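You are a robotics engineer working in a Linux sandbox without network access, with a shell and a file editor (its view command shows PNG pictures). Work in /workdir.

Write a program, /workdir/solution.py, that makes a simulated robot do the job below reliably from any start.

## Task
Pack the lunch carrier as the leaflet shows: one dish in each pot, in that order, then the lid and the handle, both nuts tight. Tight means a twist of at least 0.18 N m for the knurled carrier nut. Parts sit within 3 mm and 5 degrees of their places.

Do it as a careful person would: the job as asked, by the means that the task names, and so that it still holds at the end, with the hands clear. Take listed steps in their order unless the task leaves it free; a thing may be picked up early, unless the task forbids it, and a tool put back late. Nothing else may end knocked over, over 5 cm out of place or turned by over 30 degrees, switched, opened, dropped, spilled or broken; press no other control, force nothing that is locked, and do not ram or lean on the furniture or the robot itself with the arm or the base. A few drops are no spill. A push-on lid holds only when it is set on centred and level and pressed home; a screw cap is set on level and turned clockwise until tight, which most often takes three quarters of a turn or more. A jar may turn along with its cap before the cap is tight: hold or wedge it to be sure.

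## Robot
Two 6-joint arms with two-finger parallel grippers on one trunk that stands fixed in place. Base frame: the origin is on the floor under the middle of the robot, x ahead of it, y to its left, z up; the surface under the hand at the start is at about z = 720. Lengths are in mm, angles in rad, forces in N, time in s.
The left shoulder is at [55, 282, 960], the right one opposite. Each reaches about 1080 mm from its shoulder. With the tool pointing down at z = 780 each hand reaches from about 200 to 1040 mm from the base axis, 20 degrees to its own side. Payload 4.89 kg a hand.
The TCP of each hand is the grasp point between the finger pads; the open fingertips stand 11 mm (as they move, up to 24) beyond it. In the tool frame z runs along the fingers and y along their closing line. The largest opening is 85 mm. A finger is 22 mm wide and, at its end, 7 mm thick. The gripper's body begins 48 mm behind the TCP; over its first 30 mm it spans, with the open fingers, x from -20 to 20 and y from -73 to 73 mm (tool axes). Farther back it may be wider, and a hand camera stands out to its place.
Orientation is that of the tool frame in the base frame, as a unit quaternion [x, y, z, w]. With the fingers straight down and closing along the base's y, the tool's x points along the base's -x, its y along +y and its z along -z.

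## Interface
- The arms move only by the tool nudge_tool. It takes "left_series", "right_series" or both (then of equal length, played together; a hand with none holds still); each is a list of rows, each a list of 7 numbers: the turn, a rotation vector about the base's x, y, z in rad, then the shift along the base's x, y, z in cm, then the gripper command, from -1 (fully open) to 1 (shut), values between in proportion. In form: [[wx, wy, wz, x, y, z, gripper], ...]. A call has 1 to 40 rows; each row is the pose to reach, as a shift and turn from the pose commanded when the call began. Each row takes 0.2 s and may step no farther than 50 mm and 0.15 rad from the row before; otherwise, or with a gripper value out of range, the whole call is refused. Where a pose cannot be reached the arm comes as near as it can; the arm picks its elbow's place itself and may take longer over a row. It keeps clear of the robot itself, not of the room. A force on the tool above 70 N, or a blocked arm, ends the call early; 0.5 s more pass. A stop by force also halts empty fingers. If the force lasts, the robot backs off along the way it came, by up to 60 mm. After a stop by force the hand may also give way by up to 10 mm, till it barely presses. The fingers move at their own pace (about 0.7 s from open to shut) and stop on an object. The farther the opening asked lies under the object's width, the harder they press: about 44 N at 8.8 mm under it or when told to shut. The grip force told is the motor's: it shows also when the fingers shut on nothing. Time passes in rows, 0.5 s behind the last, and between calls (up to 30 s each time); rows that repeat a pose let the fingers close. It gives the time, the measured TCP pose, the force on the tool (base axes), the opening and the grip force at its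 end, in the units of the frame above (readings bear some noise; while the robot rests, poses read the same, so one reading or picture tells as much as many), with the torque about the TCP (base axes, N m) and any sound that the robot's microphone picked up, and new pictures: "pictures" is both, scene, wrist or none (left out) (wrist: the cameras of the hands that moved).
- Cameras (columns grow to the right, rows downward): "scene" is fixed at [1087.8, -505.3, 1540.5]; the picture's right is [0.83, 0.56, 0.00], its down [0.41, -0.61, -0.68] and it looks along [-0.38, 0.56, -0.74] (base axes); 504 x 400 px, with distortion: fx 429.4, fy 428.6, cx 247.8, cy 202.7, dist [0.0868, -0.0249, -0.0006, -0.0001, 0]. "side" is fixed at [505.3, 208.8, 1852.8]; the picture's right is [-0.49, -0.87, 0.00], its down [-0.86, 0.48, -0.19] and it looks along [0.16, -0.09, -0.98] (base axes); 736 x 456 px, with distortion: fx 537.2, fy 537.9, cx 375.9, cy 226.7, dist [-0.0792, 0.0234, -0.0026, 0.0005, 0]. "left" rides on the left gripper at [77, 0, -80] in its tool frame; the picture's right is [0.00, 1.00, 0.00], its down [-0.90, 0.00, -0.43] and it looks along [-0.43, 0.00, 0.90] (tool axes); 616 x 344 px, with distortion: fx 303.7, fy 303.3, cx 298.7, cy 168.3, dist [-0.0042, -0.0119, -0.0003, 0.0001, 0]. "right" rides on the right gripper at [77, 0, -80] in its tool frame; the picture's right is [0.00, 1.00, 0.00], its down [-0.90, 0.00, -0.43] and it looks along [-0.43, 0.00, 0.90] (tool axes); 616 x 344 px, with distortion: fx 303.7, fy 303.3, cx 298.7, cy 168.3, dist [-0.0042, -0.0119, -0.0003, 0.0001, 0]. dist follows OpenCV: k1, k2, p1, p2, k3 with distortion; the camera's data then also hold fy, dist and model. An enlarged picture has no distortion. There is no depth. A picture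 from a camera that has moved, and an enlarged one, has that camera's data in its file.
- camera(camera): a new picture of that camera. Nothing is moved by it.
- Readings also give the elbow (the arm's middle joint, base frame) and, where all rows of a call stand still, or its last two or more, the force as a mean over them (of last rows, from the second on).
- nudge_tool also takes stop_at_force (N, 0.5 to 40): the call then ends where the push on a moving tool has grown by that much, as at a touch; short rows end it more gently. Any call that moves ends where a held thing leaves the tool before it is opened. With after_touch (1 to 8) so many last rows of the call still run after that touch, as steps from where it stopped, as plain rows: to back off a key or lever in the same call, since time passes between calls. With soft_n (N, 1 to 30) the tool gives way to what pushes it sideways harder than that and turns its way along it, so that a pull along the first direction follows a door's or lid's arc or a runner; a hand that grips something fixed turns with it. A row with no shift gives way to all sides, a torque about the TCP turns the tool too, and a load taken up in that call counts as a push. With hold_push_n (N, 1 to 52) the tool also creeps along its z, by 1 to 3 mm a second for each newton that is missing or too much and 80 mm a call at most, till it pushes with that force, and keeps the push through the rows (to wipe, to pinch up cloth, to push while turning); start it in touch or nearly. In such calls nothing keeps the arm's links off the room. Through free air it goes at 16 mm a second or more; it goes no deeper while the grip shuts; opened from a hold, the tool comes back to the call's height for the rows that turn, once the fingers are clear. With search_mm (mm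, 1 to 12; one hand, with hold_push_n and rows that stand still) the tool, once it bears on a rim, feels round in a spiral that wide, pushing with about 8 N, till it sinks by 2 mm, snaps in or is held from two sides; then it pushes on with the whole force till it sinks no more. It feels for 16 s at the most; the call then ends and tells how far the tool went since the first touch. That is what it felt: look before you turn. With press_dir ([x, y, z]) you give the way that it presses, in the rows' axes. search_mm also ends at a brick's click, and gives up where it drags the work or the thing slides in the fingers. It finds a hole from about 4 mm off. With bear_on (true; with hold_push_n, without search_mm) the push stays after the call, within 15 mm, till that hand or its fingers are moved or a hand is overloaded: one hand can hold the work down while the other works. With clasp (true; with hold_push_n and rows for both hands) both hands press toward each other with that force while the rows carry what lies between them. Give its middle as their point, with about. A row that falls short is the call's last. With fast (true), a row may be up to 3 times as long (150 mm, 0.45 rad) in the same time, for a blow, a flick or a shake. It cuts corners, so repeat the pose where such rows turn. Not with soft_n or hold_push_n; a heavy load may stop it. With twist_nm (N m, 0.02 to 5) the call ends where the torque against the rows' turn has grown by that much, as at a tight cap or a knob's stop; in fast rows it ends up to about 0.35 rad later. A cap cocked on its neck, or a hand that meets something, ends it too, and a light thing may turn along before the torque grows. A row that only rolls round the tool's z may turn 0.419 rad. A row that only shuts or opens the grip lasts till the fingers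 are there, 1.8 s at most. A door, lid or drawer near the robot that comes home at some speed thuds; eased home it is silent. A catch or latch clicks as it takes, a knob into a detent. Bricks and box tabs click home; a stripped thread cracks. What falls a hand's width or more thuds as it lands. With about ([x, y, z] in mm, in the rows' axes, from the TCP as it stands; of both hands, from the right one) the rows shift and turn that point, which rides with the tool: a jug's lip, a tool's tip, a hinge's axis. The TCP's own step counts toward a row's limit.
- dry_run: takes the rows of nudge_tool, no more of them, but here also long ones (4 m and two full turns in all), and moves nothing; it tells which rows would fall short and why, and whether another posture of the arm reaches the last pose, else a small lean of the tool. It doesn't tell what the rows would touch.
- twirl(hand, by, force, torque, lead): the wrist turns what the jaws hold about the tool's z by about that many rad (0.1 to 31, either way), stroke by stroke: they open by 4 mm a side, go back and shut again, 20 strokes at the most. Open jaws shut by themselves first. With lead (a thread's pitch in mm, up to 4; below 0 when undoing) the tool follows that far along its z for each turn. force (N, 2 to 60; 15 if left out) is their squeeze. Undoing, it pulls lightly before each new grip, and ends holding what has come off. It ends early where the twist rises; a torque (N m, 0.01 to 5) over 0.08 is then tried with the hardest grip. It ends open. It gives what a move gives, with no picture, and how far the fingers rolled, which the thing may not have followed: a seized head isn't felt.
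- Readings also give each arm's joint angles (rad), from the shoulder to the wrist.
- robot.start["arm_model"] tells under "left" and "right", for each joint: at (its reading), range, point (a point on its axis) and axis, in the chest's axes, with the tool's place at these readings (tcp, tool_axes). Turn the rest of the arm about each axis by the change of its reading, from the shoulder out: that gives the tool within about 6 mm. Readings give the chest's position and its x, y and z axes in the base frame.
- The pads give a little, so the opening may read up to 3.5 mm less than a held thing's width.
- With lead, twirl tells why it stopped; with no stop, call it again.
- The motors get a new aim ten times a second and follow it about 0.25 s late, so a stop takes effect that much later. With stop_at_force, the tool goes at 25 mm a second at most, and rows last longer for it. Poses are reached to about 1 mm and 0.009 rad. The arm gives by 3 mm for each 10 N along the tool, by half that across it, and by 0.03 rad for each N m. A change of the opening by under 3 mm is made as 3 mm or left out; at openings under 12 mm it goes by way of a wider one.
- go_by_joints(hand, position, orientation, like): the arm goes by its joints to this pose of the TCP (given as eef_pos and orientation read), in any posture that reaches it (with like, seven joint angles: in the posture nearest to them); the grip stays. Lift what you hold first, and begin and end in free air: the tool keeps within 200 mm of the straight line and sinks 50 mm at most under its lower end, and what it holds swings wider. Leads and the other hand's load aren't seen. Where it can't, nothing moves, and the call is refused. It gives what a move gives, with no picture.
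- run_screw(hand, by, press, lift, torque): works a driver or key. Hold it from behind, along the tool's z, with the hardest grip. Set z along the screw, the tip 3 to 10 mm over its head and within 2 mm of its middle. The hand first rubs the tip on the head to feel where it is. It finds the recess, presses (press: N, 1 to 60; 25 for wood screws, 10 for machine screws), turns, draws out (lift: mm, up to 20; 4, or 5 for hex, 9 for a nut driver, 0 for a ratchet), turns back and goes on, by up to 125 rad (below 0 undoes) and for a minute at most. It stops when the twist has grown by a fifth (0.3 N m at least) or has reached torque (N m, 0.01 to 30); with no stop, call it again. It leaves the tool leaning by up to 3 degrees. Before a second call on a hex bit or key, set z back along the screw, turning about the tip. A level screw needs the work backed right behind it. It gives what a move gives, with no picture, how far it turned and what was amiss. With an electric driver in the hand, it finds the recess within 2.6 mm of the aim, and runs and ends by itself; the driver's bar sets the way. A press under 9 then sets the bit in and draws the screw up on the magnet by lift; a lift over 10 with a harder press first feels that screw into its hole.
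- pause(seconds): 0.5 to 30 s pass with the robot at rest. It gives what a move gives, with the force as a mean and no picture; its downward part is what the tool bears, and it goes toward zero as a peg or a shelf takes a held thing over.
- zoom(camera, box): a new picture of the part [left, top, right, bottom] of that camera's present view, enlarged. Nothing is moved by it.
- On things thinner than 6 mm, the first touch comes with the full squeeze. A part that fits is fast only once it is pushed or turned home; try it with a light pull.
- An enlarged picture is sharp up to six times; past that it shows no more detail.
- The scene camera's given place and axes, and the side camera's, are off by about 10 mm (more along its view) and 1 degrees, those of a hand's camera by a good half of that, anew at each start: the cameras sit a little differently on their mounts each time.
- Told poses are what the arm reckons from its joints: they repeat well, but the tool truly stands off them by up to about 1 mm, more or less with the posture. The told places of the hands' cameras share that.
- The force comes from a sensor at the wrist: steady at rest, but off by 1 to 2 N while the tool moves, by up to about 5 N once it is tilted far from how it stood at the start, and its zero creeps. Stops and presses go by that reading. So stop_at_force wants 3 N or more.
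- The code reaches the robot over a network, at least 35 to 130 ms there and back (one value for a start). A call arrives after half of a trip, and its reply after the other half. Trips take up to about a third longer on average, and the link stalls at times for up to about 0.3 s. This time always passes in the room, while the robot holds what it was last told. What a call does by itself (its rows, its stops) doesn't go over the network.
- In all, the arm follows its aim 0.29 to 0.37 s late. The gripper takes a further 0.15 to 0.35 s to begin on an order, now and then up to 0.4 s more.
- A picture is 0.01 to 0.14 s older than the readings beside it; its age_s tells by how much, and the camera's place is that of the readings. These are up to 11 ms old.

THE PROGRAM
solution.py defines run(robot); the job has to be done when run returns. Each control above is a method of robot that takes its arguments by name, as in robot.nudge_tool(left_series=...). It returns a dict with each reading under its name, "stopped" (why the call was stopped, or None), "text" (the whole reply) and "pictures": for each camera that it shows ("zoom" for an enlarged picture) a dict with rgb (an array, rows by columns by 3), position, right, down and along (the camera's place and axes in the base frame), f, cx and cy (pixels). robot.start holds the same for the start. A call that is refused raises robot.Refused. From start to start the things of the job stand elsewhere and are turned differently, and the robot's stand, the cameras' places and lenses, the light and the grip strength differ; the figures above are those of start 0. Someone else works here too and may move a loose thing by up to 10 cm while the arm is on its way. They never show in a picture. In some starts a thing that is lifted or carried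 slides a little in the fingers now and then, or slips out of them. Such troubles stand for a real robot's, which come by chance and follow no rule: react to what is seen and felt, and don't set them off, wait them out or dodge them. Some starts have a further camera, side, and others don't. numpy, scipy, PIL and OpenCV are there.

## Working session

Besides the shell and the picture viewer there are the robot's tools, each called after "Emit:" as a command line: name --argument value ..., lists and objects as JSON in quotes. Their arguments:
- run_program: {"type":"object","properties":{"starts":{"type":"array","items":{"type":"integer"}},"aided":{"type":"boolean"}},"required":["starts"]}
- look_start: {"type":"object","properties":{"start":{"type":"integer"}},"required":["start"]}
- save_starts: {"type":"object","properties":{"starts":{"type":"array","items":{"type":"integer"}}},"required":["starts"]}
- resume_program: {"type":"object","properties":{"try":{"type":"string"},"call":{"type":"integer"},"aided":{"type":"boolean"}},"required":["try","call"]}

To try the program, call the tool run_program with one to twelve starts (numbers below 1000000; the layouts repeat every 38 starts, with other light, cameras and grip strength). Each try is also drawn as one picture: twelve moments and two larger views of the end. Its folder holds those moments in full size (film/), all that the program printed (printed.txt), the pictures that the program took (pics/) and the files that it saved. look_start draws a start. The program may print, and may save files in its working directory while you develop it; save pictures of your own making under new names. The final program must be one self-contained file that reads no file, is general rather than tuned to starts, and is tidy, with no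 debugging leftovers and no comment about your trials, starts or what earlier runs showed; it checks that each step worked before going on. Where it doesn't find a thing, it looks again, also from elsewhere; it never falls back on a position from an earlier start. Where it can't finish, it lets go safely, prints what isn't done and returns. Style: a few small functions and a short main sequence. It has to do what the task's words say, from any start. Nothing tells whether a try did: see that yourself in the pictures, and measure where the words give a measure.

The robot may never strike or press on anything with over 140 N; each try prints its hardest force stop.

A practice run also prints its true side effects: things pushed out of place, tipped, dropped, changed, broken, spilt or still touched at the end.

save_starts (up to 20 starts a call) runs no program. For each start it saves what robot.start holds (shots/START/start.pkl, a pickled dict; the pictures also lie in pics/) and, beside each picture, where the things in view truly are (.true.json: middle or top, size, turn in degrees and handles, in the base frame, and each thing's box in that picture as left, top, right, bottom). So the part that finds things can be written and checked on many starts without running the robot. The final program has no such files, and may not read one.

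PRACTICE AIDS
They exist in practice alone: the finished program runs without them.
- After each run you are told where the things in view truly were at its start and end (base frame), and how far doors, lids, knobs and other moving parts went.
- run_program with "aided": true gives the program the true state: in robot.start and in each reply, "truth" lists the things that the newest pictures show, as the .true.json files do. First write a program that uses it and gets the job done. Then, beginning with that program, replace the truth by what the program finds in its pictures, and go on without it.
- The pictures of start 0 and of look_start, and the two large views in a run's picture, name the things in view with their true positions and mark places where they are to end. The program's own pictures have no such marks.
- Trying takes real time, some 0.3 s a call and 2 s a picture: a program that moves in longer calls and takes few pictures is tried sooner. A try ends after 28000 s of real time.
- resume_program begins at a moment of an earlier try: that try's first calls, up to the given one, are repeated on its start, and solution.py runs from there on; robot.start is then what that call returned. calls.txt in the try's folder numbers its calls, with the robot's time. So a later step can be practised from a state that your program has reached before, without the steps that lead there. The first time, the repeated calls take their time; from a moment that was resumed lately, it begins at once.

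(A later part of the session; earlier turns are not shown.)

```bash
cd /workdir; cat src/a_shapes.py | sed -n 100,298p
```

```text
    def __post_init__(self):
        self.T = pose() if self.T is None else self.T
        radii, heights = zip(*self.profile)
        self.tube = np.r_[inv(self.T).ravel(), self.bore, max(radii), min(heights), max(heights)]
        self.skin = apply(self.T, np.vstack([circle(r, z) for r, z in self.profile]))
        self.loops = [(apply(self.T, circle(r, z)), self.T[:3, 2] * (1 if z > min(heights) else -1))
                      for r, z in self.rings]


def rod(start, end, radius, **more):
    line = np.subtract(end, start)
    return Piece([(radius, 0), (radius, norm(line))], pose(start, swing(Z, unit(line))), **more)


def tubes(pieces, T):
    """The pieces at pose T as plain tubes, one a row: base-to-tube matrix, radii and heights."""
    rows = np.array([piece.tube for piece in pieces])
    rows[:, :16] = (rows[:, :16].reshape(-1, 4, 4) @ inv(T)).reshape(-1, 16)
    return rows


def blocked(solids, eye, points):
    """For each tube and point, whether the tube stands between the point and the eye."""
    frames, (bore, radius, low, high) = solids[:, :16].reshape(-1, 4, 4), solids[:, 16:].T[..., None]
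    a = apply(frames, points)
    d = apply(frames, [eye]) - a + 1e-9
    first, last = np.clip(np.sort([(low + 0.3 - a[..., 2]) / d[..., 2],
                                   (high - 0.3 - a[..., 2]) / d[..., 2]], axis=0), 0, 1)
    aa, ad, dd = (p[..., 0] * q[..., 0] + p[..., 1] * q[..., 1] for p, q in ((a, a), (a, d), (d, d)))
    r0, r1, least = (np.sqrt(abs(aa + 2 * t * ad + t * t * dd))
                     for t in (first, last, np.clip(-ad / dd, first, last)))
    return (last > first) & (least < radius - 0.3) & (np.maximum(r0, r1) > bore + 0.3)


def clearance(solids, points):
    """The least distance from any of the points to any of the tubes."""
    frames, (bore, radius, low, high) = solids[:, :16].reshape(-1, 4, 4), solids[:, 16:].T[..., None]
    a = apply(frames, points)
    r, z = np.hypot(a[..., 0], a[..., 1]), a[..., 2]
    return np.maximum(np.maximum(r - radius, bore - r), np.maximum(low - z, z - high)).min(initial=99)


# ---------------------------------------------------------------- the parts

BOARD = 730                     # about the height of what the parts stand on
DOWN = turned(math.pi, Y)       # fingers straight down, the camera on the robot's side
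ROD_X, ROD_TOP = 68, 171.5      # the frame's rods; each part's x runs through its two ears
POT_SEAT, POT_STEP, POT_FLOOR, LID_SEAT, HANDLE_SEAT = 6, 34, 6, 142, 150
NUT_START, NUT_SEAT, NUT_PITCH = 160, 153.5, 1.0


def fingertip(width):
    """How far the fingertips stand beyond the TCP at this opening."""
    return 24 - 57.15 * (0.9948 - math.sqrt(1 - (width / 114.3 - 0.102) ** 2))


@dataclass
class Grip:
    width: float        # of what is between the fingers
    squeeze: float      # the opening to ask for
    wide: float         # the opening to come with, where there is room
    loose: float        # the opening to let go with
    point: tuple        # where the pads meet the part
    bite: float         # how far the fingertips reach past that point
    ways: list          # turns of the whole grasp: (about the part's axis, of the hand, lean, its axis)
    wedged: bool = False    # the fingers are set to their gap first, and then slid down over it

    def pose(self, swivel, spin, lean, axis):
        """The tool's pose in the part's frame."""
        rise = 5 * abs(math.sin(lean))      # keeps the corner of a leaning finger off the table
        return (turned(swivel) @ pose(self.point + (rise if abs(lean) < 2 else -3 - rise) * Z) @ turned(spin)
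                @ turned(lean, axis) @ DOWN @ pose((self.bite - fingertip(self.width)) * Z))


@dataclass(eq=False)
class Kind:
    name: str
    pieces: list        # its origin is the middle of its foot
    colour: tuple       # log red/green, log blue/green and log brightness, against the wood
    patch: tuple        # radius and height of the patch that has this colour
    grip: Grip
    spins: int          # in how many ways, turned about its axis, it may be taken and put down
    entry: float = None     # the height at which a rod enters it
    shading: float = 1      # how much brightness counts in its edges, beside colour
    slack: float = 1.6      # by how many pixels its edges may stray from the model's
    rescue: Grip = None     # to get it out of a bad place or posture, where that takes another grip

    def __post_init__(self):
        self.points = np.vstack([piece.skin[::4] for piece in self.pieces])
        self.middle = Z * self.points[:, 2].max() / 2
        self.radius = norm(self.points - self.middle, axis=1).max()
        self.eared = self.spins <= 2


def ears(radius, top, tab, outline=0):
    return [piece for side in (1, -1) for piece in (
        Piece([(radius, top - 4), (radius, top)], pose(side * ROD_X * X), 4, [(radius, top), (4, top)], outline),
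        Piece([(6.5, top - 4), (6.5, top + 1)], pose(side * tab * X)))]


def leaning(most, swivels=(0,), spins=(0,), axis=Y):
    sizes = 0, 0.1, 0.2, 0.3, 0.45, 0.6, 0.8, 1, 1.15, 1.3, 1.6, 1.9, 2.3, 2.5, 2.7, 2.85, 3
    leans = sorted({side * lean for lean in sizes for side in (1, -1) if lean <= most})
    return [(swivel, spin, lean, axis) for lean in leans for swivel in swivels for spin in spins]


def dish(name, pieces, colour, width, squeeze, height, wedged=False, **more):
    grip = Grip(width, squeeze, width + 16, width + 6, (0, 0, height), max(height - 6, 6), leaning(1.0), wedged)
    return Kind(name, pieces, colour, (width / 2 - 1, 20), grip, 24, shading=0.35, **more)


THREADS = [Piece([(3.05, 150), (3.05, ROD_TOP - 1), (2.2, ROD_TOP)], pose(s * ROD_X * X), outline=1) for s in (1, -1)]
FRAME = Kind('frame', [Piece([(58, 0), (58, 6)], rings=[(58, 6)])] + THREADS + [
    piece for s in (1, -1) for piece in (rod((s * ROD_X, 0, 6), (s * ROD_X, 0, 150), 2.85, outline=1),
                                         Piece([(11, 0), (11, 7)], pose(s * 60 * X)))],
             (-0.2, 0.32, 0.2), (58, 6), None, 1)
POT = Kind('pot', [Piece([(54.05, 35.5), (54.05, 37.4)], bore=50.9, rings=[(54.05, 37.4), (50.9, 37.4)]),
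                   Piece([(53.5, 4), (53.5, 35.5)], bore=51, rings=[(54.05, 35.5), (50.9, 35.5)], weight=0.6),
                   Piece([(49, 0), (49, 6)])] + ears(9.5, 30, 59),
           (-0.18, 0.26, 0.25), (50, 20),
           Grip(5, 0, 30, 16, (0, 52.3, 28), 8, leaning(0.3, (0, 0.2, -0.2), around(2))), 2, entry=26)
POT.rescue = replace(POT.grip, ways=leaning(0.6, (0, 0.45, -0.45, 0.9, -0.9), around(2)))
LID = Kind('lid', [Piece([(55, 4), (55, 7)], rings=[(55, 6.7)]), Piece([(49, 0), (49, 4)]),
                   Piece([(11, 18), (11, 26.5), (9.5, 28)], outline=0.5), Piece([(7.5, 7), (7.5, 18)])]
           + ears(9.5, 8, 57), (-0.48, 0.84, -0.25), (55, 8),
           Grip(22, 0, 45, 36, (0, 0, 22), 9, leaning(0.45, spins=[math.pi / 2])), 2, entry=4)
HANDLE = Kind('handle', [Piece([(7, -31), (8.75, -20), (8.75, 20), (7, 31)], pose(52.5 * Z, swing(Z, X)), outline=1)] + [
    piece for s in (1, -1) for piece in (rod((s * 36, 0, 11), (s * 33, 0, 52), 2.2, outline=0.3),
                                         rod((s * 54, 0, 3), (s * 36, 0, 11), 2.2, outline=0.3))] + ears(12, 4, 56, 0.7),
              (0.5, 0.17, -0.43), (14, 55),
              Grip(17.5, 0, 36, 30, (0, 0, 52.5), 14, leaning(0.45, axis=X)), 2, entry=0,
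              rescue=Grip(72, 0, 85, 85, (0, 0, 42), 4, leaning(1.9, spins=[math.pi / 2])))
NUT = Kind('nut', [Piece([(13.5, 7), (13.5, 16)], rings=[(13.5, 7), (13.5, 16)], outline=0.7),
                   Piece([(6, 0), (6, 7)], rings=[(6, 0)], outline=0.7),
                   Piece([(3, 0), (3, 16)], rings=[(3, 0), (3, 16)], weight=2)], (0.08, -0.46, -0.3), (13.5, 12),
           Grip(27, 24, 42, 35, (0, 0, 11.5), 4, leaning(3)), 24, entry=0, shading=0.6)
DISHES = [
    dish('corn cake', [Piece([(26, 0), (28, 4.6), (27.8, 15), (25.4, 18.5), (19, 23)], outline=1)],
         (-0.14, 0.05, 0.42), 56, 49.8, 11, slack=2.6),
    dish('pork patty', [Piece([(25.2, 0), (27, 4.8), (27, 13.4), (26, 16.2), (23, 20)], outline=1)],
         (0.17, 0.13, -0.35), 54, 51.2, 11, wedged=True, slack=2.6),
    dish('sauce tub', [Piece([(24.5, 17.7), (24.5, 22)], outline=1), Piece([(18.6, 0), (23.4, 17.7)], outline=1)],
         (-0.75, -0.13, -0.08), 49, 47, 18),
    dish('flan', [Piece([(27, 19), (27, 20)], rings=[(27, 20), (23.9, 20)]), Piece([(21, 0), (25.5, 19)])],
         (0.15, -0.5, 0.03), 54, 48, 18)]


class Part:
    """One thing: its pose is kept relative to what carries it, a hand or the frame, if any."""

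    def __init__(self, kind):
        self.kind, self.on, self.local = kind, None, None
        self.home = self.seat = None        # where it was picked up, and its place in the frame
        self.grip, self.pinches = kind.grip, 0

    @property
    def known(self):
        return self.local is not None and getattr(self.on, 'known', True)

    @property
    def T(self):
        return self.local if self.on is None else self.on.T @ self.local

    @T.setter
    def T(self, T):
        self.local = T if self.on is None else inv(self.on.T) @ T

    def rest_on(self, carrier):
        T, self.on = self.T, carrier
        self.T = T

    @property
    def middle(self):
        return apply(self.T, self.kind.middle)

    @property
    def points(self):
        return apply(self.T, self.kind.points)


def solids_of(parts):
    return np.vstack([np.empty((0, 20))] + [tubes(part.kind.pieces, part.T) for part in parts])


@lru_cache(maxsize=None)
def gripper(width):
    """The gripper's pieces and points on their surfaces, in the tool frame."""
    tip, bars = fingertip(width), []
    for side in (1, -1):
        for half, out, back, radius in ((11, 4, 4, 4), (11, 5, 12, 5), (11, 6, 21, 6), (11, 7, 31, 7),
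                                        (20, 14, 47, 13)):
            bars.append((np.array([-half, side * (width / 2 + out), tip - back]), 2 * half * X, radius))
        bars.append((np.array([-20, side * (width / 3 + 27), -58]), 40 * X, 18))
    bars += [(np.array([-57, 0, -98]), 157 * X, 25), (-132 * Z, 60 * Z, 38), (-260 * Z, 130 * Z, 46)]
    pieces = [rod(start, start + line, radius) for start, line, radius in bars]
    points = [apply(piece.T, circle(radius, z, max(8, radius)))
              for piece, (_, line, radius) in zip(pieces, bars)
              for z in np.linspace(0, norm(line), int(norm(line) / max(7, radius / 2)) + 1)]
    return pieces, np.vstack(points)
```

```bash
cd /workdir; cat src/b_sight.py; cat src/e_nuts.py src/f_main.py; cat dev/wrap.py
```

```text
# ---------------------------------------------------------------- seeing

WORK_AREA, CELL = ((460, 1080), (-560, 700)), 3     # where parts are looked for, and how finely
GOOD_MATCH, FAIR_MATCH = 0.6, 0.5


def camera_pose(picture):
    axes = Rotation.from_matrix(np.column_stack([picture[k] for k in ('right', 'down', 'along')]))
    return pose(picture['position'], axes.as_rotvec())


class View:
    """One undistorted picture of a hand camera, as log colour ratios and log brightness."""

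    def __init__(self, picture, hand):
        red, green, blue = cv2.split(cv2.GaussianBlur(np.log(picture['rgb'].astype(np.float32) + 12), (0, 0), 1))
        self.colour = cv2.merge([red - green, blue - green, (red + green + blue) / 3])
        self.f, self.centre = picture['f'], np.array([picture['cx'], picture['cy']])
        self.hand, self.told = hand, camera_pose(picture)
        self.hidden_by = self.fingers = tubes(gripper(round(hand.width))[0][:12], hand.T)

    def behind(self, parts):
        """This view, minding what these parts hide."""
        self.hidden_by = np.vstack([self.fingers, solids_of(parts)])
        return self

    @property
    def eye(self):
        return self.told @ self.hand.mount

    def pixels(self, seen):
        return seen[..., :2] / np.maximum(seen[..., 2:], 1) * self.f + self.centre

    def project(self, points):
        return self.pixels(apply(inv(self.eye), points))

    def contains(self, pixels):
        return np.all((pixels > 3) & (pixels < np.array(self.colour.shape[1::-1]) - 4), axis=-1)

    def sample(self, pixels):
        return cv2.remap(self.colour, pixels.astype(np.float32), None, cv2.INTER_LINEAR,
                         borderMode=cv2.BORDER_REPLICATE)


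def contours(kind, M, view):
    """Points on the part's outlines and rings, each with its normal in the picture, weight and piece."""
    eye, found = inv(M)[:3, 3], [np.zeros((0, 7))]
    for index, piece in enumerate(kind.pieces):
        loops = [(ring, 1) for ring, facing in piece.loops if unit(eye - ring[0]) @ facing > 0.15]
        if piece.outline:
            hull = cv2.convexHull(view.pixels(apply(M, piece.skin)).astype(np.float32), returnPoints=False)
            loops.append((piece.skin[hull.ravel()], piece.outline))
        for loop, weight in loops:
            loop = np.vstack([loop, loop[:1]])
            steps = np.diff(view.pixels(apply(M, loop)), axis=0)
            arc = np.r_[0, np.cumsum(norm(steps, axis=1) + 1e-6)]
            count = int(np.clip(arc[-1] / 8, 18, 64))
            at = (np.arange(count) + 0.5) * arc[-1] / count
            found.append(np.column_stack([np.interp(at, arc, column) for column in loop.T] + [
                unit(steps[np.searchsorted(arc, at) - 1]) @ [[0, -1], [1, 0]],
                np.full(count, weight * piece.weight), np.full(count, index)]))
    return np.vstack(found)


def trace(kind, T, view):
    """The part's edges that this view should show: points, pixels, normals and weights."""
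    rows = contours(kind, inv(view.eye) @ T, view)
    points = apply(T, rows[:, :3])
    pixels = view.project(points)
    hidden = blocked(np.vstack([tubes(kind.pieces, T), view.hidden_by]), view.eye[:3, 3], points)
    hidden[rows[:, 6].astype(int), np.arange(len(rows))] = False
    keep = ~hidden.any(axis=0) & view.contains(pixels)
    return rows[keep, :3], pixels[keep], rows[keep, 3:5], rows[keep, 5]


def contrast(kind, step):
    return norm(step * np.float32([1.5, 1.5, kind.shading]), axis=-1)


def nearest_edges(kind, view, pixels, normals, reach):
    """For each point, the offset along its normal of a strong edge near it, and that edge's strength."""
    s = np.arange(-reach - 1, reach + 1.01, 0.5)
    line = pixels[:, None] + s[:, None] * normals[:, None]
    profile = sum(view.sample(line + k * normals[:, None, ::-1] * [1, -1]) for k in (-2, 0, 2)) / 3
    slope, s = contrast(kind, profile[:, 2:] - profile[:, :-2]), s[2:-2]
    before, here, after = slope[:, :-2], slope[:, 1:-1], slope[:, 2:]
    peaks = np.where((here >= before) & (here > after), here, 0)
    best = np.arange(len(pixels)), np.argmax(np.sqrt(peaks) * np.exp(-(s / reach) ** 2), axis=1)
    bend = np.minimum((before - 2 * here + after)[best], -1e-9)
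    return s[best[1]] + np.clip(0.25 * (before - after)[best] / bend, -0.5, 0.5), peaks[best]


def fit(kind, views, T, reaches=(9, 6, 5, 4, 3, 2), free=(1,) * 6, with_mount=False):
    """Moves T, and perhaps the camera's mount, till the part's edges lie on those in the views.

    free tells which turns and shifts of T, in the part's axes, are allowed.
    """
    for reach in reaches:
        stiffness = np.diag(np.where(np.r_[free, [with_mount] * 6], np.tile([40] * 3 + [0.03] * 3, 2), 1e12))
        pull = np.zeros(12)
        for view in views:
            points, pixels, normals, weights = trace(kind, T, view)
            if len(points) < 6:
                continue
            offsets, strengths = nearest_edges(kind, view, pixels, normals, reach)
            M = inv(view.eye) @ T
            seen = apply(M, points)
            g = np.column_stack([normals, -np.sum(normals * seen[:, :2], 1) / seen[:, 2]]) * view.f / seen[:, 2:]
            h = g @ M[:3, :3]
            J = np.hstack([np.cross(points, h), h, -np.cross(seen, g), -g])
            weights = weights * np.minimum(strengths / 0.08, 1) / (1 + (offsets / (0.35 * reach)) ** 2)
            stiffness += J.T @ (J * weights[:, None])
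            pull += J.T @ (weights * offsets)
        step = np.linalg.solve(stiffness, pull)
        T = T @ pose(step[3:6], step[:3])
        if with_mount:
            views[0].hand.mount = views[0].hand.mount @ pose(step[9:], step[6:9])
    return T


def match(kind, views, T, slack=None):
    """The share of the part's edges that lie on an edge of the picture, in the worst view."""
    shares = []
    for view in views:
        _, pixels, normals, weights = trace(kind, T, view)
        if len(pixels) < 8:
            return 0
        offsets, strengths = nearest_edges(kind, view, pixels, normals, 4)
        hits = np.minimum(strengths / 0.04, 1) / (1 + (offsets / (slack or kind.slack)) ** 4)
        shares.append(np.average(hits, weights=weights))
    return min(shares)


def polish(kind, views, first, free=(1,) * 6):
    """Shakes a fit loose from neighbouring edges: of many fits from nearby, the sharpest is kept."""
    T, best = first, match(kind, views, first, 1)
    for size in (1, 2.5) * 30:
        turn, shift = (size * np.random.normal(size=6) * free).reshape(2, 3)
        start = T @ turned(heading(inv(T) @ first)) @ pose(shift, turn / kind.radius)
        shaken = fit(kind, views, start, (5 + 2 * size, 5, 3, 2, 2), free)
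        score = match(kind, views, shaken, 1)
        if score > best:
            best, T = score, shaken
    return T


def best_shift(kind, T, view, reach):
    """The shift in pixels that lays the part's edges best on those of the picture."""
    _, pixels, normals, _ = trace(kind, T, view)
    if len(pixels) < 6:
        return np.zeros(2)
    some, s = slice(None, None, 1 + len(pixels) // 110), np.arange(-reach, reach + 1, 2.0)
    shifts = np.stack(np.meshgrid(s, s), axis=-1).reshape(-1, 1, 2)
    outer, inner = (view.sample(shifts + (pixels + k * normals)[some]) for k in (1.5, -1.5))
    return shifts[np.argmax(np.minimum(contrast(kind, outer - inner), 0.25).mean(axis=1)), 0]


def align(kind, views, T, reach=48, with_mount=False):
    """A coarse fit from farther off, by shifting only."""
    middle, mount = apply(T, kind.middle), views[0].hand.mount
    aims = [view.project(middle) + best_shift(kind, T, view, reach) for view in views]

    def misses(p):
        change = pose(p[3:6], p[6:] / 100) if with_mount else np.eye(4)
        return np.concatenate([view.pixels(apply(inv(view.eye @ change), middle + p[:3])) - aim
                               for view, aim in zip(views, aims)] + [p * np.repeat([0.2, 0.2, 2], 3)])

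    p = least_squares(misses, np.zeros(9)).x
    if with_mount:
        views[0].hand.mount = mount @ pose(p[3:6], p[6:] / 100)
    return pose(p[:3]) @ T


def best_spin(kind, views, T):
    """T turned about its own axis till the ears or rods lie on edges."""
    def evidence(spun):
        total = 0
        for view in views:
            _, pixels, normals, _ = trace(kind, spun, view)
            line = pixels[:, None] + np.array([-2.5, 2.5])[:, None] * normals[:, None]
            ends = view.sample(line) if len(line) else np.zeros((1, 2, 3))
            total += np.minimum(contrast(kind, ends[:, 1] - ends[:, 0]), 0.25).mean()
        return total
    return max((T @ turned(a / 2) for a in around(72)), key=evidence)


def postures(kind):
    """The ways in which the part may lie, the likeliest first."""
    if kind is FRAME:
        return [turned(a / 2) for a in around(12)]
    if kind is HANDLE:
        return [turned(a / 2) for a in around(48)] + [turned(a) @ turned(1.65, X) for a in around(72)]
    tilts = {NUT: [0.3, 0.72, 1.1, 1.57, math.pi], DISHES[2]: [0.4, 0.9, 1.3]}.get(kind, [0.2, 0.45])
    return [np.eye(4)] + [turned(a) @ turned(lean, X) for lean in tilts for a in around(8)]


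def nearest_spin(kind, T, wanted):
    """The pose that looks like T and is turned most like the wanted one."""
    angle = heading(inv(T) @ wanted)
    return T @ turned(round(angle / math.pi) * math.pi if kind.eared else angle)


def settle(kind, views, T):
    """The final fit. What may as well stand level is taken to stand level."""
    T = fit(kind, views, T, (6, 4, 3, 2) * 3)
    level = fit(kind, views, levelled(T, kind.middle), (6, 4, 3, 2), (0, 0, 1, 1, 1, 1))
    return level if match(kind, views, level, 1.6) > match(kind, views, T, 1.6) - 0.04 else T


def sunk(kind, T):
    return apply(T, kind.points)[:, 2].min() < BOARD - 15


def recognise(kind, views, guess, enough):
    """The best pose of such a part near the guess, and how well it matches."""
    pivot, reach = (kind.grip.point[2] * Z, 64) if kind is HANDLE else (kind.middle, 48)
    best = fit(kind, views, guess)
    score = 0 if sunk(kind, best) else match(kind, views, best)
    for posture in [pose(turn=rotvec(guess))] + postures(kind):
        if score > enough:
            break
        T = fit(kind, views, align(kind, views, pose(apply(guess, pivot)) @ posture @ pose(-pivot), reach))
        if kind.eared and kind is not HANDLE:
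            T = fit(kind, views, best_spin(kind, views, T))
        share = match(kind, views, T)
        if share > score + 0.01 and not sunk(kind, T):
            best, score = T, share
    best = settle(kind, views, best)
    return best, match(kind, views, best)


def table_map(view, height, area):
    """The picture laid flat on the plane at this height, and where it shows that plane."""
    grid = np.stack(np.meshgrid(*(np.arange(*span, CELL) for span in area), [height], indexing='ij'), axis=-1)[:, :, 0]
    pixels = view.project(grid)
    hidden = blocked(view.fingers, view.eye[:3, 3], grid[::4, ::4].reshape(-1, 3)).any(axis=0)
    hidden = cv2.resize(hidden.reshape(grid[::4, ::4].shape[:2]).astype(np.float32), grid.shape[1::-1])
    return grid, view.sample(pixels), view.contains(pixels) & (hidden == 0)


def wood_colour(views):
    maps = [table_map(view, BOARD, ((600, 950), (-300, 450))) for view in views]
    colours = np.vstack([colour[shown] for _, colour, shown in maps])
    return np.median(colours[(colours[:, 0] > 0.05) & (colours[:, 1] < -0.1)], axis=0)


def table_end(view):
    """The y at which the wood ends on the left, where the table meets a wall."""
    grid, colours, shown = table_map(view, BOARD - 10, ((550, 850), (300, 800)))
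    wooden = shown & ((colours - view.hand.wood) @ (X - Y) > -0.3)
    return grid[0, wooden.sum(axis=0) > 0.4 * np.maximum(shown.sum(axis=0), 20), 1].max(initial=300)


def likeness(kind, colours, view):
    spread = np.array([0.07, 0.1, 0.25]) + 0.2 * np.abs(kind.colour)
    return np.exp(-np.sum(((colours - view.hand.wood - kind.colour) / spread) ** 2, axis=-1) / 2)


def plausible(kind, views, T):
    """Whether such a part can be at T: not in the table and, if it is a small one, of the right colour."""
    radius, height = kind.patch
    patch = apply(T, np.vstack([circle(share * radius, height, 16) for share in (0.4, 0.7)]))
    likely = max(likeness(kind, np.median(view.sample(view.project(patch)[None])[0], axis=0), view) for view in views)
    return not sunk(kind, T) and (kind in (FRAME, POT, LID) or likely > 0.15)


def sightings(kind, views, foot):
    """Places where such a part's foot may be, by the colour and size of its patch, the best first."""
    radius, height = kind.patch
    r = norm(np.indices((61, 61)) - 30, axis=0) * CELL / radius
    disc, ring = (np.float32(mask / mask.sum()) for mask in (r < 0.85, (r > 1.2) & (r < 1.5)))
    best = 0
    for view in views:
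        grid, colours, shown = table_map(view, foot + height, WORK_AREA)
        best = np.maximum(best, cv2.filter2D(np.float32(likeness(kind, colours, view) * shown), -1, disc - ring))
    while best.max() > 0.04:
        near = norm(grid - grid[np.unravel_index(np.argmax(best), best.shape)], axis=-1) < kind.radius
        yield np.average(grid[near], axis=0, weights=np.maximum(best[near] - best.max() / 2, 0)) - height * Z
        best[near] = 0


# ---------------------------------------------------------------- turning the nuts

STROKE = 0.5        # the fingers clear the handle within this angle, either way
SNUG, FIRM, AMPLE = 0.13, 0.24, 0.38        # twists in N m; the task asks for 0.18


class Turner:
    """A hand at a nut on its rod. It turns the nut in short strokes and holds it in between,
    so that the carrier does not turn along with the other nut."""

    def __init__(self, table, hand, nut):
        self.handle, self.hand, self.nut = table.handle, hand, nut
        self.snug = self.tight = False
        nut.local = pose(nut.local[:3, 3]) @ turned(math.pi * (nut.local[0, 3] > 0))    # camera outward
        leans = [x * X + y * Y for x in np.linspace(-0.3, 0.3, 21) for y in np.linspace(-0.4, 0, 14)]
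        self.grasp = min((NUT.grip.pose(0, 0, norm(lean), unit(lean)) for lean in leans), key=self.awkwardness)

    def awkwardness(self, grasp):
        stretch = max(self.hand.stretch(self.nut.T @ turned(a) @ grasp) for a in (-STROKE, 0, STROKE))
        return max(stretch + 5 - LONGEST, 0) + norm(grasp[:2, 2] * (30, 60))

    def at(self, angle, lift=0):
        return raised(self.nut.T @ turned(angle) @ self.grasp, lift)

    def on_thread(self, angle):
        return self.at(angle, (angle - STROKE) / math.tau * NUT_PITCH), self.hand.opening

    def measure(self, lift=0):
        """Measures the nut from both ends of the stroke."""
        hand, nut, views = self.hand, self.nut, []
        hand.grip(NUT.grip.loose)
        for angle in (-STROKE, STROKE):
            hand.travel(hand.eased(self.at(angle, lift)))
            views.append(hand.look(nut.points, 8).behind([self.handle]))
        T = fit(NUT, views, nut.T, (6, 5, 4, 3, 2, 2), (0, 0, 0, 1, 1, 1))
        if match(NUT, views, T) < FAIR_MATCH:
            raise Trouble('a nut is not where it had been')
        nut.T = T

    def take_hold(self, opening):
        self.hand.grip(NUT.grip.loose)
        self.hand.go(self.at(STROKE))
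        self.hand.grip(opening)
        if abs(self.hand.width - NUT.grip.width) > 2.5:
            raise Trouble('the fingers missed a nut')

    def arrive(self):
        self.measure(30)
        self.hand.go(self.hand.eased(self.at(0, 20)))
        if self.hand.go(self.at(0), step=3, touch=4):
            raise Trouble('the fingers met something beside a nut')
        self.measure()
        self.take_hold(NUT.grip.squeeze)

    def run_down(self):
        """One quick, light stroke, which ends where the nut comes to bear."""
        self.take_hold(NUT.grip.squeeze)
        self.snug = bool(self.hand.play([self.on_thread(a) for a in np.linspace(STROKE, -STROKE, 9)[1:]], twist_nm=SNUG))
        self.nut.local[2, 3] = max(self.nut.local[2, 3] - STROKE / math.pi * NUT_PITCH, NUT_SEAT - 1)

    def twist(self, angle):
        self.hand.play([self.on_thread(angle)] * 5)
        return self.hand.moment[2]

    def tighten(self):
        """One slow stroke with the hardest grip. The nut is tight when it withstands the twist."""
        self.hand.grip(NUT.grip.loose)
        self.hand.go(self.at(STROKE))
        zero, twists = self.twist(STROKE), []
        self.take_hold(0)
        for angle in np.linspace(STROKE, -STROKE, 26)[1:]:
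            twists.append(self.twist(angle) - zero)
            self.tight = len(twists) > 3 and (min(twists[-4:]) > FIRM or min(twists[-2:]) > AMPLE)
            if self.tight:
                return


def face_robot(table, daring):
    """Turns the carrier by its handle, if need be, so that each hand has one rod on its side."""
    frame, handle = table.frame, table.handle
    skew = heading(frame.T) % math.pi - math.pi / 2
    if abs(skew) < 0.45:
        return
    choice = plan(table, handle, [handle.T @ turned(-skew)], 0, daring)
    if not choice:
        raise Trouble('no way to grasp the handle')
    hand, grasp, start, end = choice
    take(table, hand, handle, grasp, start)
    start, held = frame.T, inv(frame.T) @ hand.T
    try:
        for angle in np.linspace(0, heading(inv(handle.T) @ end), 13)[1:]:
            frame.T = start @ turned(angle)
            hand.go(frame.T @ held, step=3)
    finally:
        release(hand, frame)
        handle.local = nearest_spin(HANDLE, handle.seat, handle.local)
    table.see(frame)


def start_nuts(table):
    """Sets a nut on each rod."""
    left = math.copysign(1, table.frame.T[1, 0])
    for nut, side in zip(table.nuts, (-left, left)):
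        if nut.on is table.frame:
            table.see(nut)
        if nut.on is not table.frame or norm(nut.local[:2, 3] - (side * ROD_X, 0)) > 4:
            pack(table, nut, pose((side * ROD_X, 0, NUT_START)))


def turn_nuts(table):
    """Both nuts go down in step, or the first would lever up the lid."""
    nuts = sorted(table.nuts, key=lambda nut: -nut.T[1, 3])
    turners = [Turner(table, hand, nut) for hand, nut in zip(table.hands, nuts)]
    table.call_on(turners[0].hand)
    try:
        for turner in turners:
            turner.arrive()
        for _ in range(55):
            for turner in turners:
                if not turner.snug:
                    turner.run_down()
                elif not turner.tight and all(each.snug for each in turners):
                    turner.tighten()
    finally:
        for hand in table.hands:
            hand.grip(NUT.grip.loose)
    for turner in turners:
        turner.measure()
        if not turner.tight or turner.nut.local[2, 3] > NUT_SEAT + 2.5:
            raise Trouble('a nut is not down and tight')


def fasten(table):
    for attempt in range(5):
        try:
            let_go(table)
            table.see(table.frame)
            face_robot(table, 0.7 * attempt)
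            start_nuts(table)
            return turn_nuts(table)
        except Trouble as trouble:
            print(f'Trying again: {trouble}.')
    raise GiveUp('the nuts could not be tightened')


def withdraw(table):
    for _ in range(3):
        try:
            let_go(table)
            for hand in table.hands:
                hand.park()
            return
        except Trouble as trouble:
            print(f'Trying again: {trouble}.')


def run(robot):
    table = Table(robot)
    try:
        table.take_stock()
        for part, seat in stacking_list(table):
            pack(table, part, seat)
        fasten(table)
        print('The carrier is packed, and both nuts are tight.')
    except Exception as reason:     # whatever it was, the hands are to let go safely
        print(f'The job is not done: {reason}.')
    withdraw(table)


# ================= development wrapper =================
import pickle as _pickle, time as _time, sys as _sys
np.set_printoptions(precision=2, suppress=True, linewidth=200)
_S = dict(clock=0, calls=0, pics=0, truth=[], log=[], table=None)
_F = open('log.txt', 'w'); _print = print
def _log(*a): _print('[%4d %5.0f p%d]' % (_S['calls'], _S['clock'], _S['pics']), *a, file=_F); _F.flush()
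def print(*a):
    _log('>>>', *a); _print('[%d]' % _S['calls'], *a); e = _sys.exc_info()[1]
    if e is not None and not isinstance(e, (Trouble, GiveUp)):
        import traceback; _print(traceback.format_exc())
class _Spy:
    def __init__(s, r): s._r = r; s.start = r.start; s.Refused = r.Refused
    def __getattr__(s, n):
        def call(**kw):
            r = getattr(s._r, n)(**kw); _S['calls'] += 1; _S['clock'] = r.get('clock', _S['clock']); _S['last'] = r
            if r.get('pictures'): _S['pics'] += 1; _S['truth'] = r.get('truth', [])
            extra = [l for l in r['text'].split('\n') if l and not l.startswith(('left_', 'right_', 'chest', 'clock', 'left j', 'right j', 'stopped'))] if n == 'nudge_tool' else []
            if r.get('stopped') or extra:
                side = 'left' if 'left_series' in kw else 'right'
                _log('   stop', side, (r.get('stopped') or '')[:60], r[side + '_eef_pos'], r[side + '_wrist_force'], r[side + '_grip_width'], str(extra)[:150])
            return r
        return call
def _err(kind, T):
    c = apply(T, kind.middle); ts = [t for t in _S['truth'] if t['name'].endswith(kind.name)]
    s = '%s yaw %.1f tilt %.1f' % (T[:3, 3].round(1), math.degrees(math.atan2(T[1, 0], T[0, 0])), math.degrees(tilt(T)))
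    if not ts: return s
    t = min(ts, key=lambda t: norm(c - t['centre']))
    return s + ' ERR %s yaw %.1f tilt %.1f' % ((c - t['centre']).round(1), (math.degrees(math.atan2(T[1, 0], T[0, 0])) - t['yaw'] + 90) % 180 - 90 if kind.eared else 0, math.degrees(tilt(T)) - t['tilt'])
_View = View.__init__
def _vi(s, picture, hand):
    _View(s, picture, hand); s.n = _S['calls']
    _S.setdefault('pix', {})[s.n] = dict(picture, rgb=cv2.imencode('.png', picture['rgb'])[1], side=hand.side, T=hand.T, width=hand.width)
View.__init__ = _vi
def _keep(tag, kind, views, T0, T, score):
    _S['log'].append(dict(tag=tag, kind=kind.name, views=[(v.n, v.hand.mount, v.hidden_by) for v in views], T0=T0, T=T, score=score, truth=_S['truth']))
_recognise = recognise
def recognise(kind, views, guess, *a):
    t0 = _time.process_time(); T, score = _recognise(kind, views, guess, *a); _keep('rec', kind, views, guess, T, score)
    _log(' see', kind.name, views[0].hand.side, 'match %.2f' % score, _err(kind, T), '%.1fs' % (_time.process_time() - t0)); return T, score
_cal = Hand.calibrate
def _calibrate(s, kind, foot):
    ok = _cal(s, kind, foot); _log('calibrate', s.side, kind.name, foot, ok, s.mount[:3, 3], np.degrees(rotvec(s.mount))); return ok
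Hand.calibrate = _calibrate
_pinch = pinch
def pinch(hand, part, at):
    n = _S['calls']; _S['mf'] = []
    try: _pinch(hand, part, at)
    finally: _log('   pinch', part.kind.name, 'opening %.1f' % hand.opening, 'width', hand.width, 'forces', np.round(_S['mf'], 2), 'short %.1f' % (distance(hand.T, at) - 12), 'calls', _S['calls'] - n)
_mean_force = Hand.mean_force
def _mf(s):
    f = _mean_force(s); _S.setdefault('mf', []).append(f); return f
Hand.mean_force = _mf
_plausible = plausible
def plausible(kind, views, T):
    ok = _plausible(kind, views, T)
    if not ok: _log('   implausible', kind.name)
    return ok
_plan = plan
def plan(table, part, goals, *a):
    t0 = _time.process_time(); c = _plan(table, part, goals, *a)
    _log('PLAN', part.kind.name, len(goals), c and (c[0].side, attitude(c[2] @ c[1]), attitude(c[3] @ c[1])), '%.1fs' % (_time.process_time() - t0)); return c
_match = match
def match(kind, views, T, *a):
    q = _match(kind, views, T, *a); who = _sys._getframe(1).f_code.co_name
    if who in ('held_pose', 'fit_carrier', 'calibrate', 'measure'):
        _keep(who, kind, views, T, T, q); _S.setdefault('q', []).append('%s %.2f' % (kind.name, q))
        if who in ('measure',): _log('  ', who, kind.name, '%.2f' % q, _err(kind, T))
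    return q
_check_load = check_load
def check_load(table, hand, part):
    a, b = part.local, table.frame.T; _S['q'] = []
    try: _check_load(table, hand, part)
    finally: _log('   load', _S['q'][-2:], 'w', hand.width, hand.force, 'd', (part.local - a)[:3, 3], np.degrees(rotvec(inv(a) @ part.local)), 'frame d', (table.frame.T - b)[:2, 3], '|', _err(part.kind, part.T).split('ERR')[-1], '|', _err(FRAME, table.frame.T).split('ERR')[-1])
_release = release
def release(hand, onto=None):
    part = hand.load; _log('   release', part.kind.name, (inv(onto.T) @ part.T)[:3, 3] if onto else part.T[:3, 3], 'gf', _S['last'].get(hand.side + '_grip_force')); _release(hand, onto)
def _state(table):
    idx = {id(p): i for i, p in enumerate(table.parts)}
    return dict(parts=[(p.local, idx.get(id(p.on))) for p in table.parts], pots=[idx[id(p)] for p in table.pots], nuts=[idx[id(p)] for p in table.nuts],
                hands=[(h.mount, h.wood, h.opening) for h in table.hands], flat=table.flat_places)
_pack = pack
def pack(table, part, seat):
    if part.on is table.frame and _RESUME: part.seat = seat; return
    _S.setdefault('states', {})[_S['calls']] = _state(table); _log('PACK', part.kind.name); _pack(table, part, seat); _S['states'][_S['calls']] = _state(table)
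_tighten = Turner.tighten; _twist = Turner.twist
def _tw(s, a):
    m = _twist(s, a); _S['tw'].append(m); return m
def _ti(s):
    _S['tw'] = []
    try: _tighten(s)
    finally: _log('tighten', s.hand.side, 'strokes', getattr(s, 'n', 0), ' '.join('%.2f' % (m - _S['tw'][0]) for m in _S['tw'][1:]), s.tight)
    if s.tight: print('tight', s.hand.side, getattr(s, 'n', 0), '%.2f' % (max(_S['tw']) - _S['tw'][0]))
    s.n = getattr(s, 'n', 0) + (len(_S['tw']) - 1) / 25
_down = Turner.run_down
def _rd(s): _down(s); s.n = getattr(s, 'n', 0) + 1
Turner.twist, Turner.tighten, Turner.run_down = _tw, _ti, _rd
_measure = Table.measure
def _me(s, part, views):
    T, q = _measure(s, part, views)
    if s.mark(part) is not part: _log('   carrier %.2f' % q, _err(FRAME, T))
    return T, q
Table.measure = _me
_turn_nuts = turn_nuts
def turn_nuts(table):
    _S.setdefault('states', {})[_S['calls']] = _state(table); _log('TURN'); _turn_nuts(table)
_fasten = fasten
def fasten(table):
    _S.setdefault('states', {})[_S['calls']] = _state(table); _log('FASTEN'); _fasten(table); _log('nuts', [n.local[:3, 3] for n in table.nuts])
_stock = Table.take_stock
def _take_stock(table):
    _S['table'] = table
    if not _RESUME: return _stock(table)
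    st = _pickle.loads(_RESUME)
    for p, (local, on) in zip(table.parts, st['parts']): p.local, p.on = (None if local is None else np.array(local)), None if on is None else table.parts[on]
    table.pots, table.nuts = [table.parts[i] for i in st['pots']], [table.parts[i] for i in st['nuts']]
    for h, (m, w, o) in zip(table.hands, st['hands']): h.mount, h.wood, h.opening = np.array(m), np.array(w), o
    feet = table.flat_places = [np.array(T) if np.ndim(T) == 1 else np.array(T)[:3, 3] for T in st['flat']]
    if len(feet) < 10: table.flat_places = feet + [place for ends in combinations(feet, 2) for place in np.linspace(*ends, 7)[1:-1]]
Table.take_stock = _take_stock
_run = run
def run(robot):
    if _RESUME:
        for k, v in _pickle.loads(_START).items(): robot.start.setdefault(k, v)
        if 'left' not in (robot.start.get('pictures') or {}) or 'right' not in robot.start['pictures']:
            robot.start['pictures'] = {s: robot.camera(camera=s)['pictures'][s] for s in ('left', 'right')}
    try: _run(_Spy(robot))
    finally:
        print('END %.0f s' % _S['clock']); _pickle.dump({k: _S.get(k) for k in ('log', 'states')}, open('log.pkl', 'wb')); _it = list(_S.get('pix', {}).items())
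        for _i in range(0, len(_it), 80): _pickle.dump(dict(_it[_i:_i + 80]), open('pix%d.pkl' % _i, 'wb'))
```

```bash
cd /workdir; ls runs | tail -20; for d in runs/048* runs/049*; do echo $d; cat $d/printed.txt | cut -c1-420; done
```

```text
046_start242
046_start256
046_start257
046_start258
046_start262
046_start264
047_start276
047_start278
047_start279
047_start280
047_start288
047_start289
047_start290
047_start292
047_start293
047_start294
047_start295
047_start300
048_start292
049_start292
runs/048_start292
[31] FINE pork patty 51.2 z 733.9 12.0:0.3,0.3/0.1,0.1@51.2 10.5:0.2,0.4/0.0,0.2@51.2 9.0:-0.1,0.1/0.0,0.0@51.2 7.5:0.3,0.3/0.0,0.0@51.2 6.0:0.0,-0.2/0.0,0.0@51.2 4.5:1.0,0.4/0.6,0.4@51.6 3.0:1.0,0.9/0.9,0.3@51.6 1.5:1.2,1.0/1.5,1.9@51.6 0.0:0.3,0.4/2.3,2.6@51.6 -1.5:1.8,2.0/2.3,2.5@51.6
[44] END 210 s
Traceback (most recent call last):
  File "solution.py", line 1492, in run
    try: _run(_Spy(robot))
         ~~~~^^^^^^^^^^^^^
  File "solution.py", line 1536, in _run
    _fine(table, patty, hand, 0, 51.2, np.arange(12, -2.1, -1.5))
    ~~~~~^^^^^^^^^^^^^^^^^^^^^^^^^^^^^^^^^^^^^^^^^^^^^^^^^^^^^^^^
  File "solution.py", line 1524, in _fine
    print('FINE', part.kind.name, gap, 'z %.1f' % T[2, 3], ' '.join(out)); _lift(table, part, hand, T)
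                                                                           ~~~~~^^^^^^^^^^^^^^^^^^^^^^
  File "solution.py", line 1529, in _lift
    p = strain_of(part.kind, v, T, hand.T[:3, 1]); print('   ', tag, 'table %.2f air %.2f dent %.1f other %.1f' % (f1, f, -p[2], -p[3]))
                                                                                                                           ~^^^
TypeError: 'NoneType' object is not subscriptable

Traceback (most recent call last):
  File "solution.py", line 1492, in run
    try: _run(_Spy(robot))
         ~~~~^^^^^^^^^^^^^
  File "solution.py", line 1536, in _run
    _fine(table, patty, hand, 0, 51.2, np.arange(12, -2.1, -1.5))
    ~~~~~^^^^^^^^^^^^^^^^^^^^^^^^^^^^^^^^^^^^^^^^^^^^^^^^^^^^^^^^
  File "solution.py", line 1524, in _fine
    print('FINE', part.kind.name, gap, 'z %.1f' % T[2, 3], ' '.join(out)); _lift(table, part, hand, T)
                                                                           ~~~~~^^^^^^^^^^^^^^^^^^^^^^
  File "solution.py", line 1529, in _lift
    p = strain_of(part.kind, v, T, hand.T[:3, 1]); print('   ', tag, 'table %.2f air %.2f dent %.1f other %.1f' % (f1, f, -p[2], -p[3]))
                                                                                                                           ~^^^
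TypeError: 'NoneType' object is not subscriptable
runs/049_start292
[31] FINE pork patty 51.2 z 734.6 12.0:-0.1,0.0/0.0,0.1@51.2 10.5:0.1,0.3/0.1,0.1@51.2 9.0:0.2,0.2/0.1,0.1@51.2 7.5:0.3,0.3/0.2,0.2@51.2 6.0:0.4,0.2/0.2,0.3@51.2 4.5:0.9,0.5/0.9,0.6@51.6 3.0:0.8,0.7/1.2,0.9@51.6 1.5:1.1,0.9/1.4,1.8@51.6 0.0:1.3,1.2/2.0,2.0@51.6 -1.5:2.1,0.3/2.3,2.8@51.6
[44]      table 2.28 air 2.26 dent 0.6 other 0.4
[71]     SLOW pork patty gap 51.2 step 0.4 end 0.0 spin 0.0 fz 2.8 table 2.18 air 2.00 dent 0.3 other 0.2
[98]     SLOW pork patty gap 51.2 step 0.4 end 0.0 spin 0.4 fz 1.5 table 1.68 air 1.20 dent 0.2 other 0.3
[125]     SLOW pork patty gap 51.2 step 0.4 end 0.0 spin 0.8 fz 3.0 table 2.36 air 2.40 dent -0.1 other 0.4
[149]     SLOW pork patty gap 51.2 step 1.5 end 3.0 spin 0.0 fz 1.6 table 0.98 air 0.06 dent 0.2 other 0.1
[174]     SLOW pork patty gap 51.2 step 1.5 end 0.0 spin 0.8 fz 3.4 table 5.56 air 5.26 dent -0.0 other 0.4
[199]     SLOW pork patty gap 51.2 step 1.5 end 0.0 spin 0.4 fz 2.4 table 2.10 air 1.60 dent 0.2 other 0.3
[224]     SLOW pork patty gap 51.2 step 1.5 end 0.0 spin 0.0 fz 1.7 table 1.72 air 1.32 dent 0.2 other 0.0
[228] END 484 s
```

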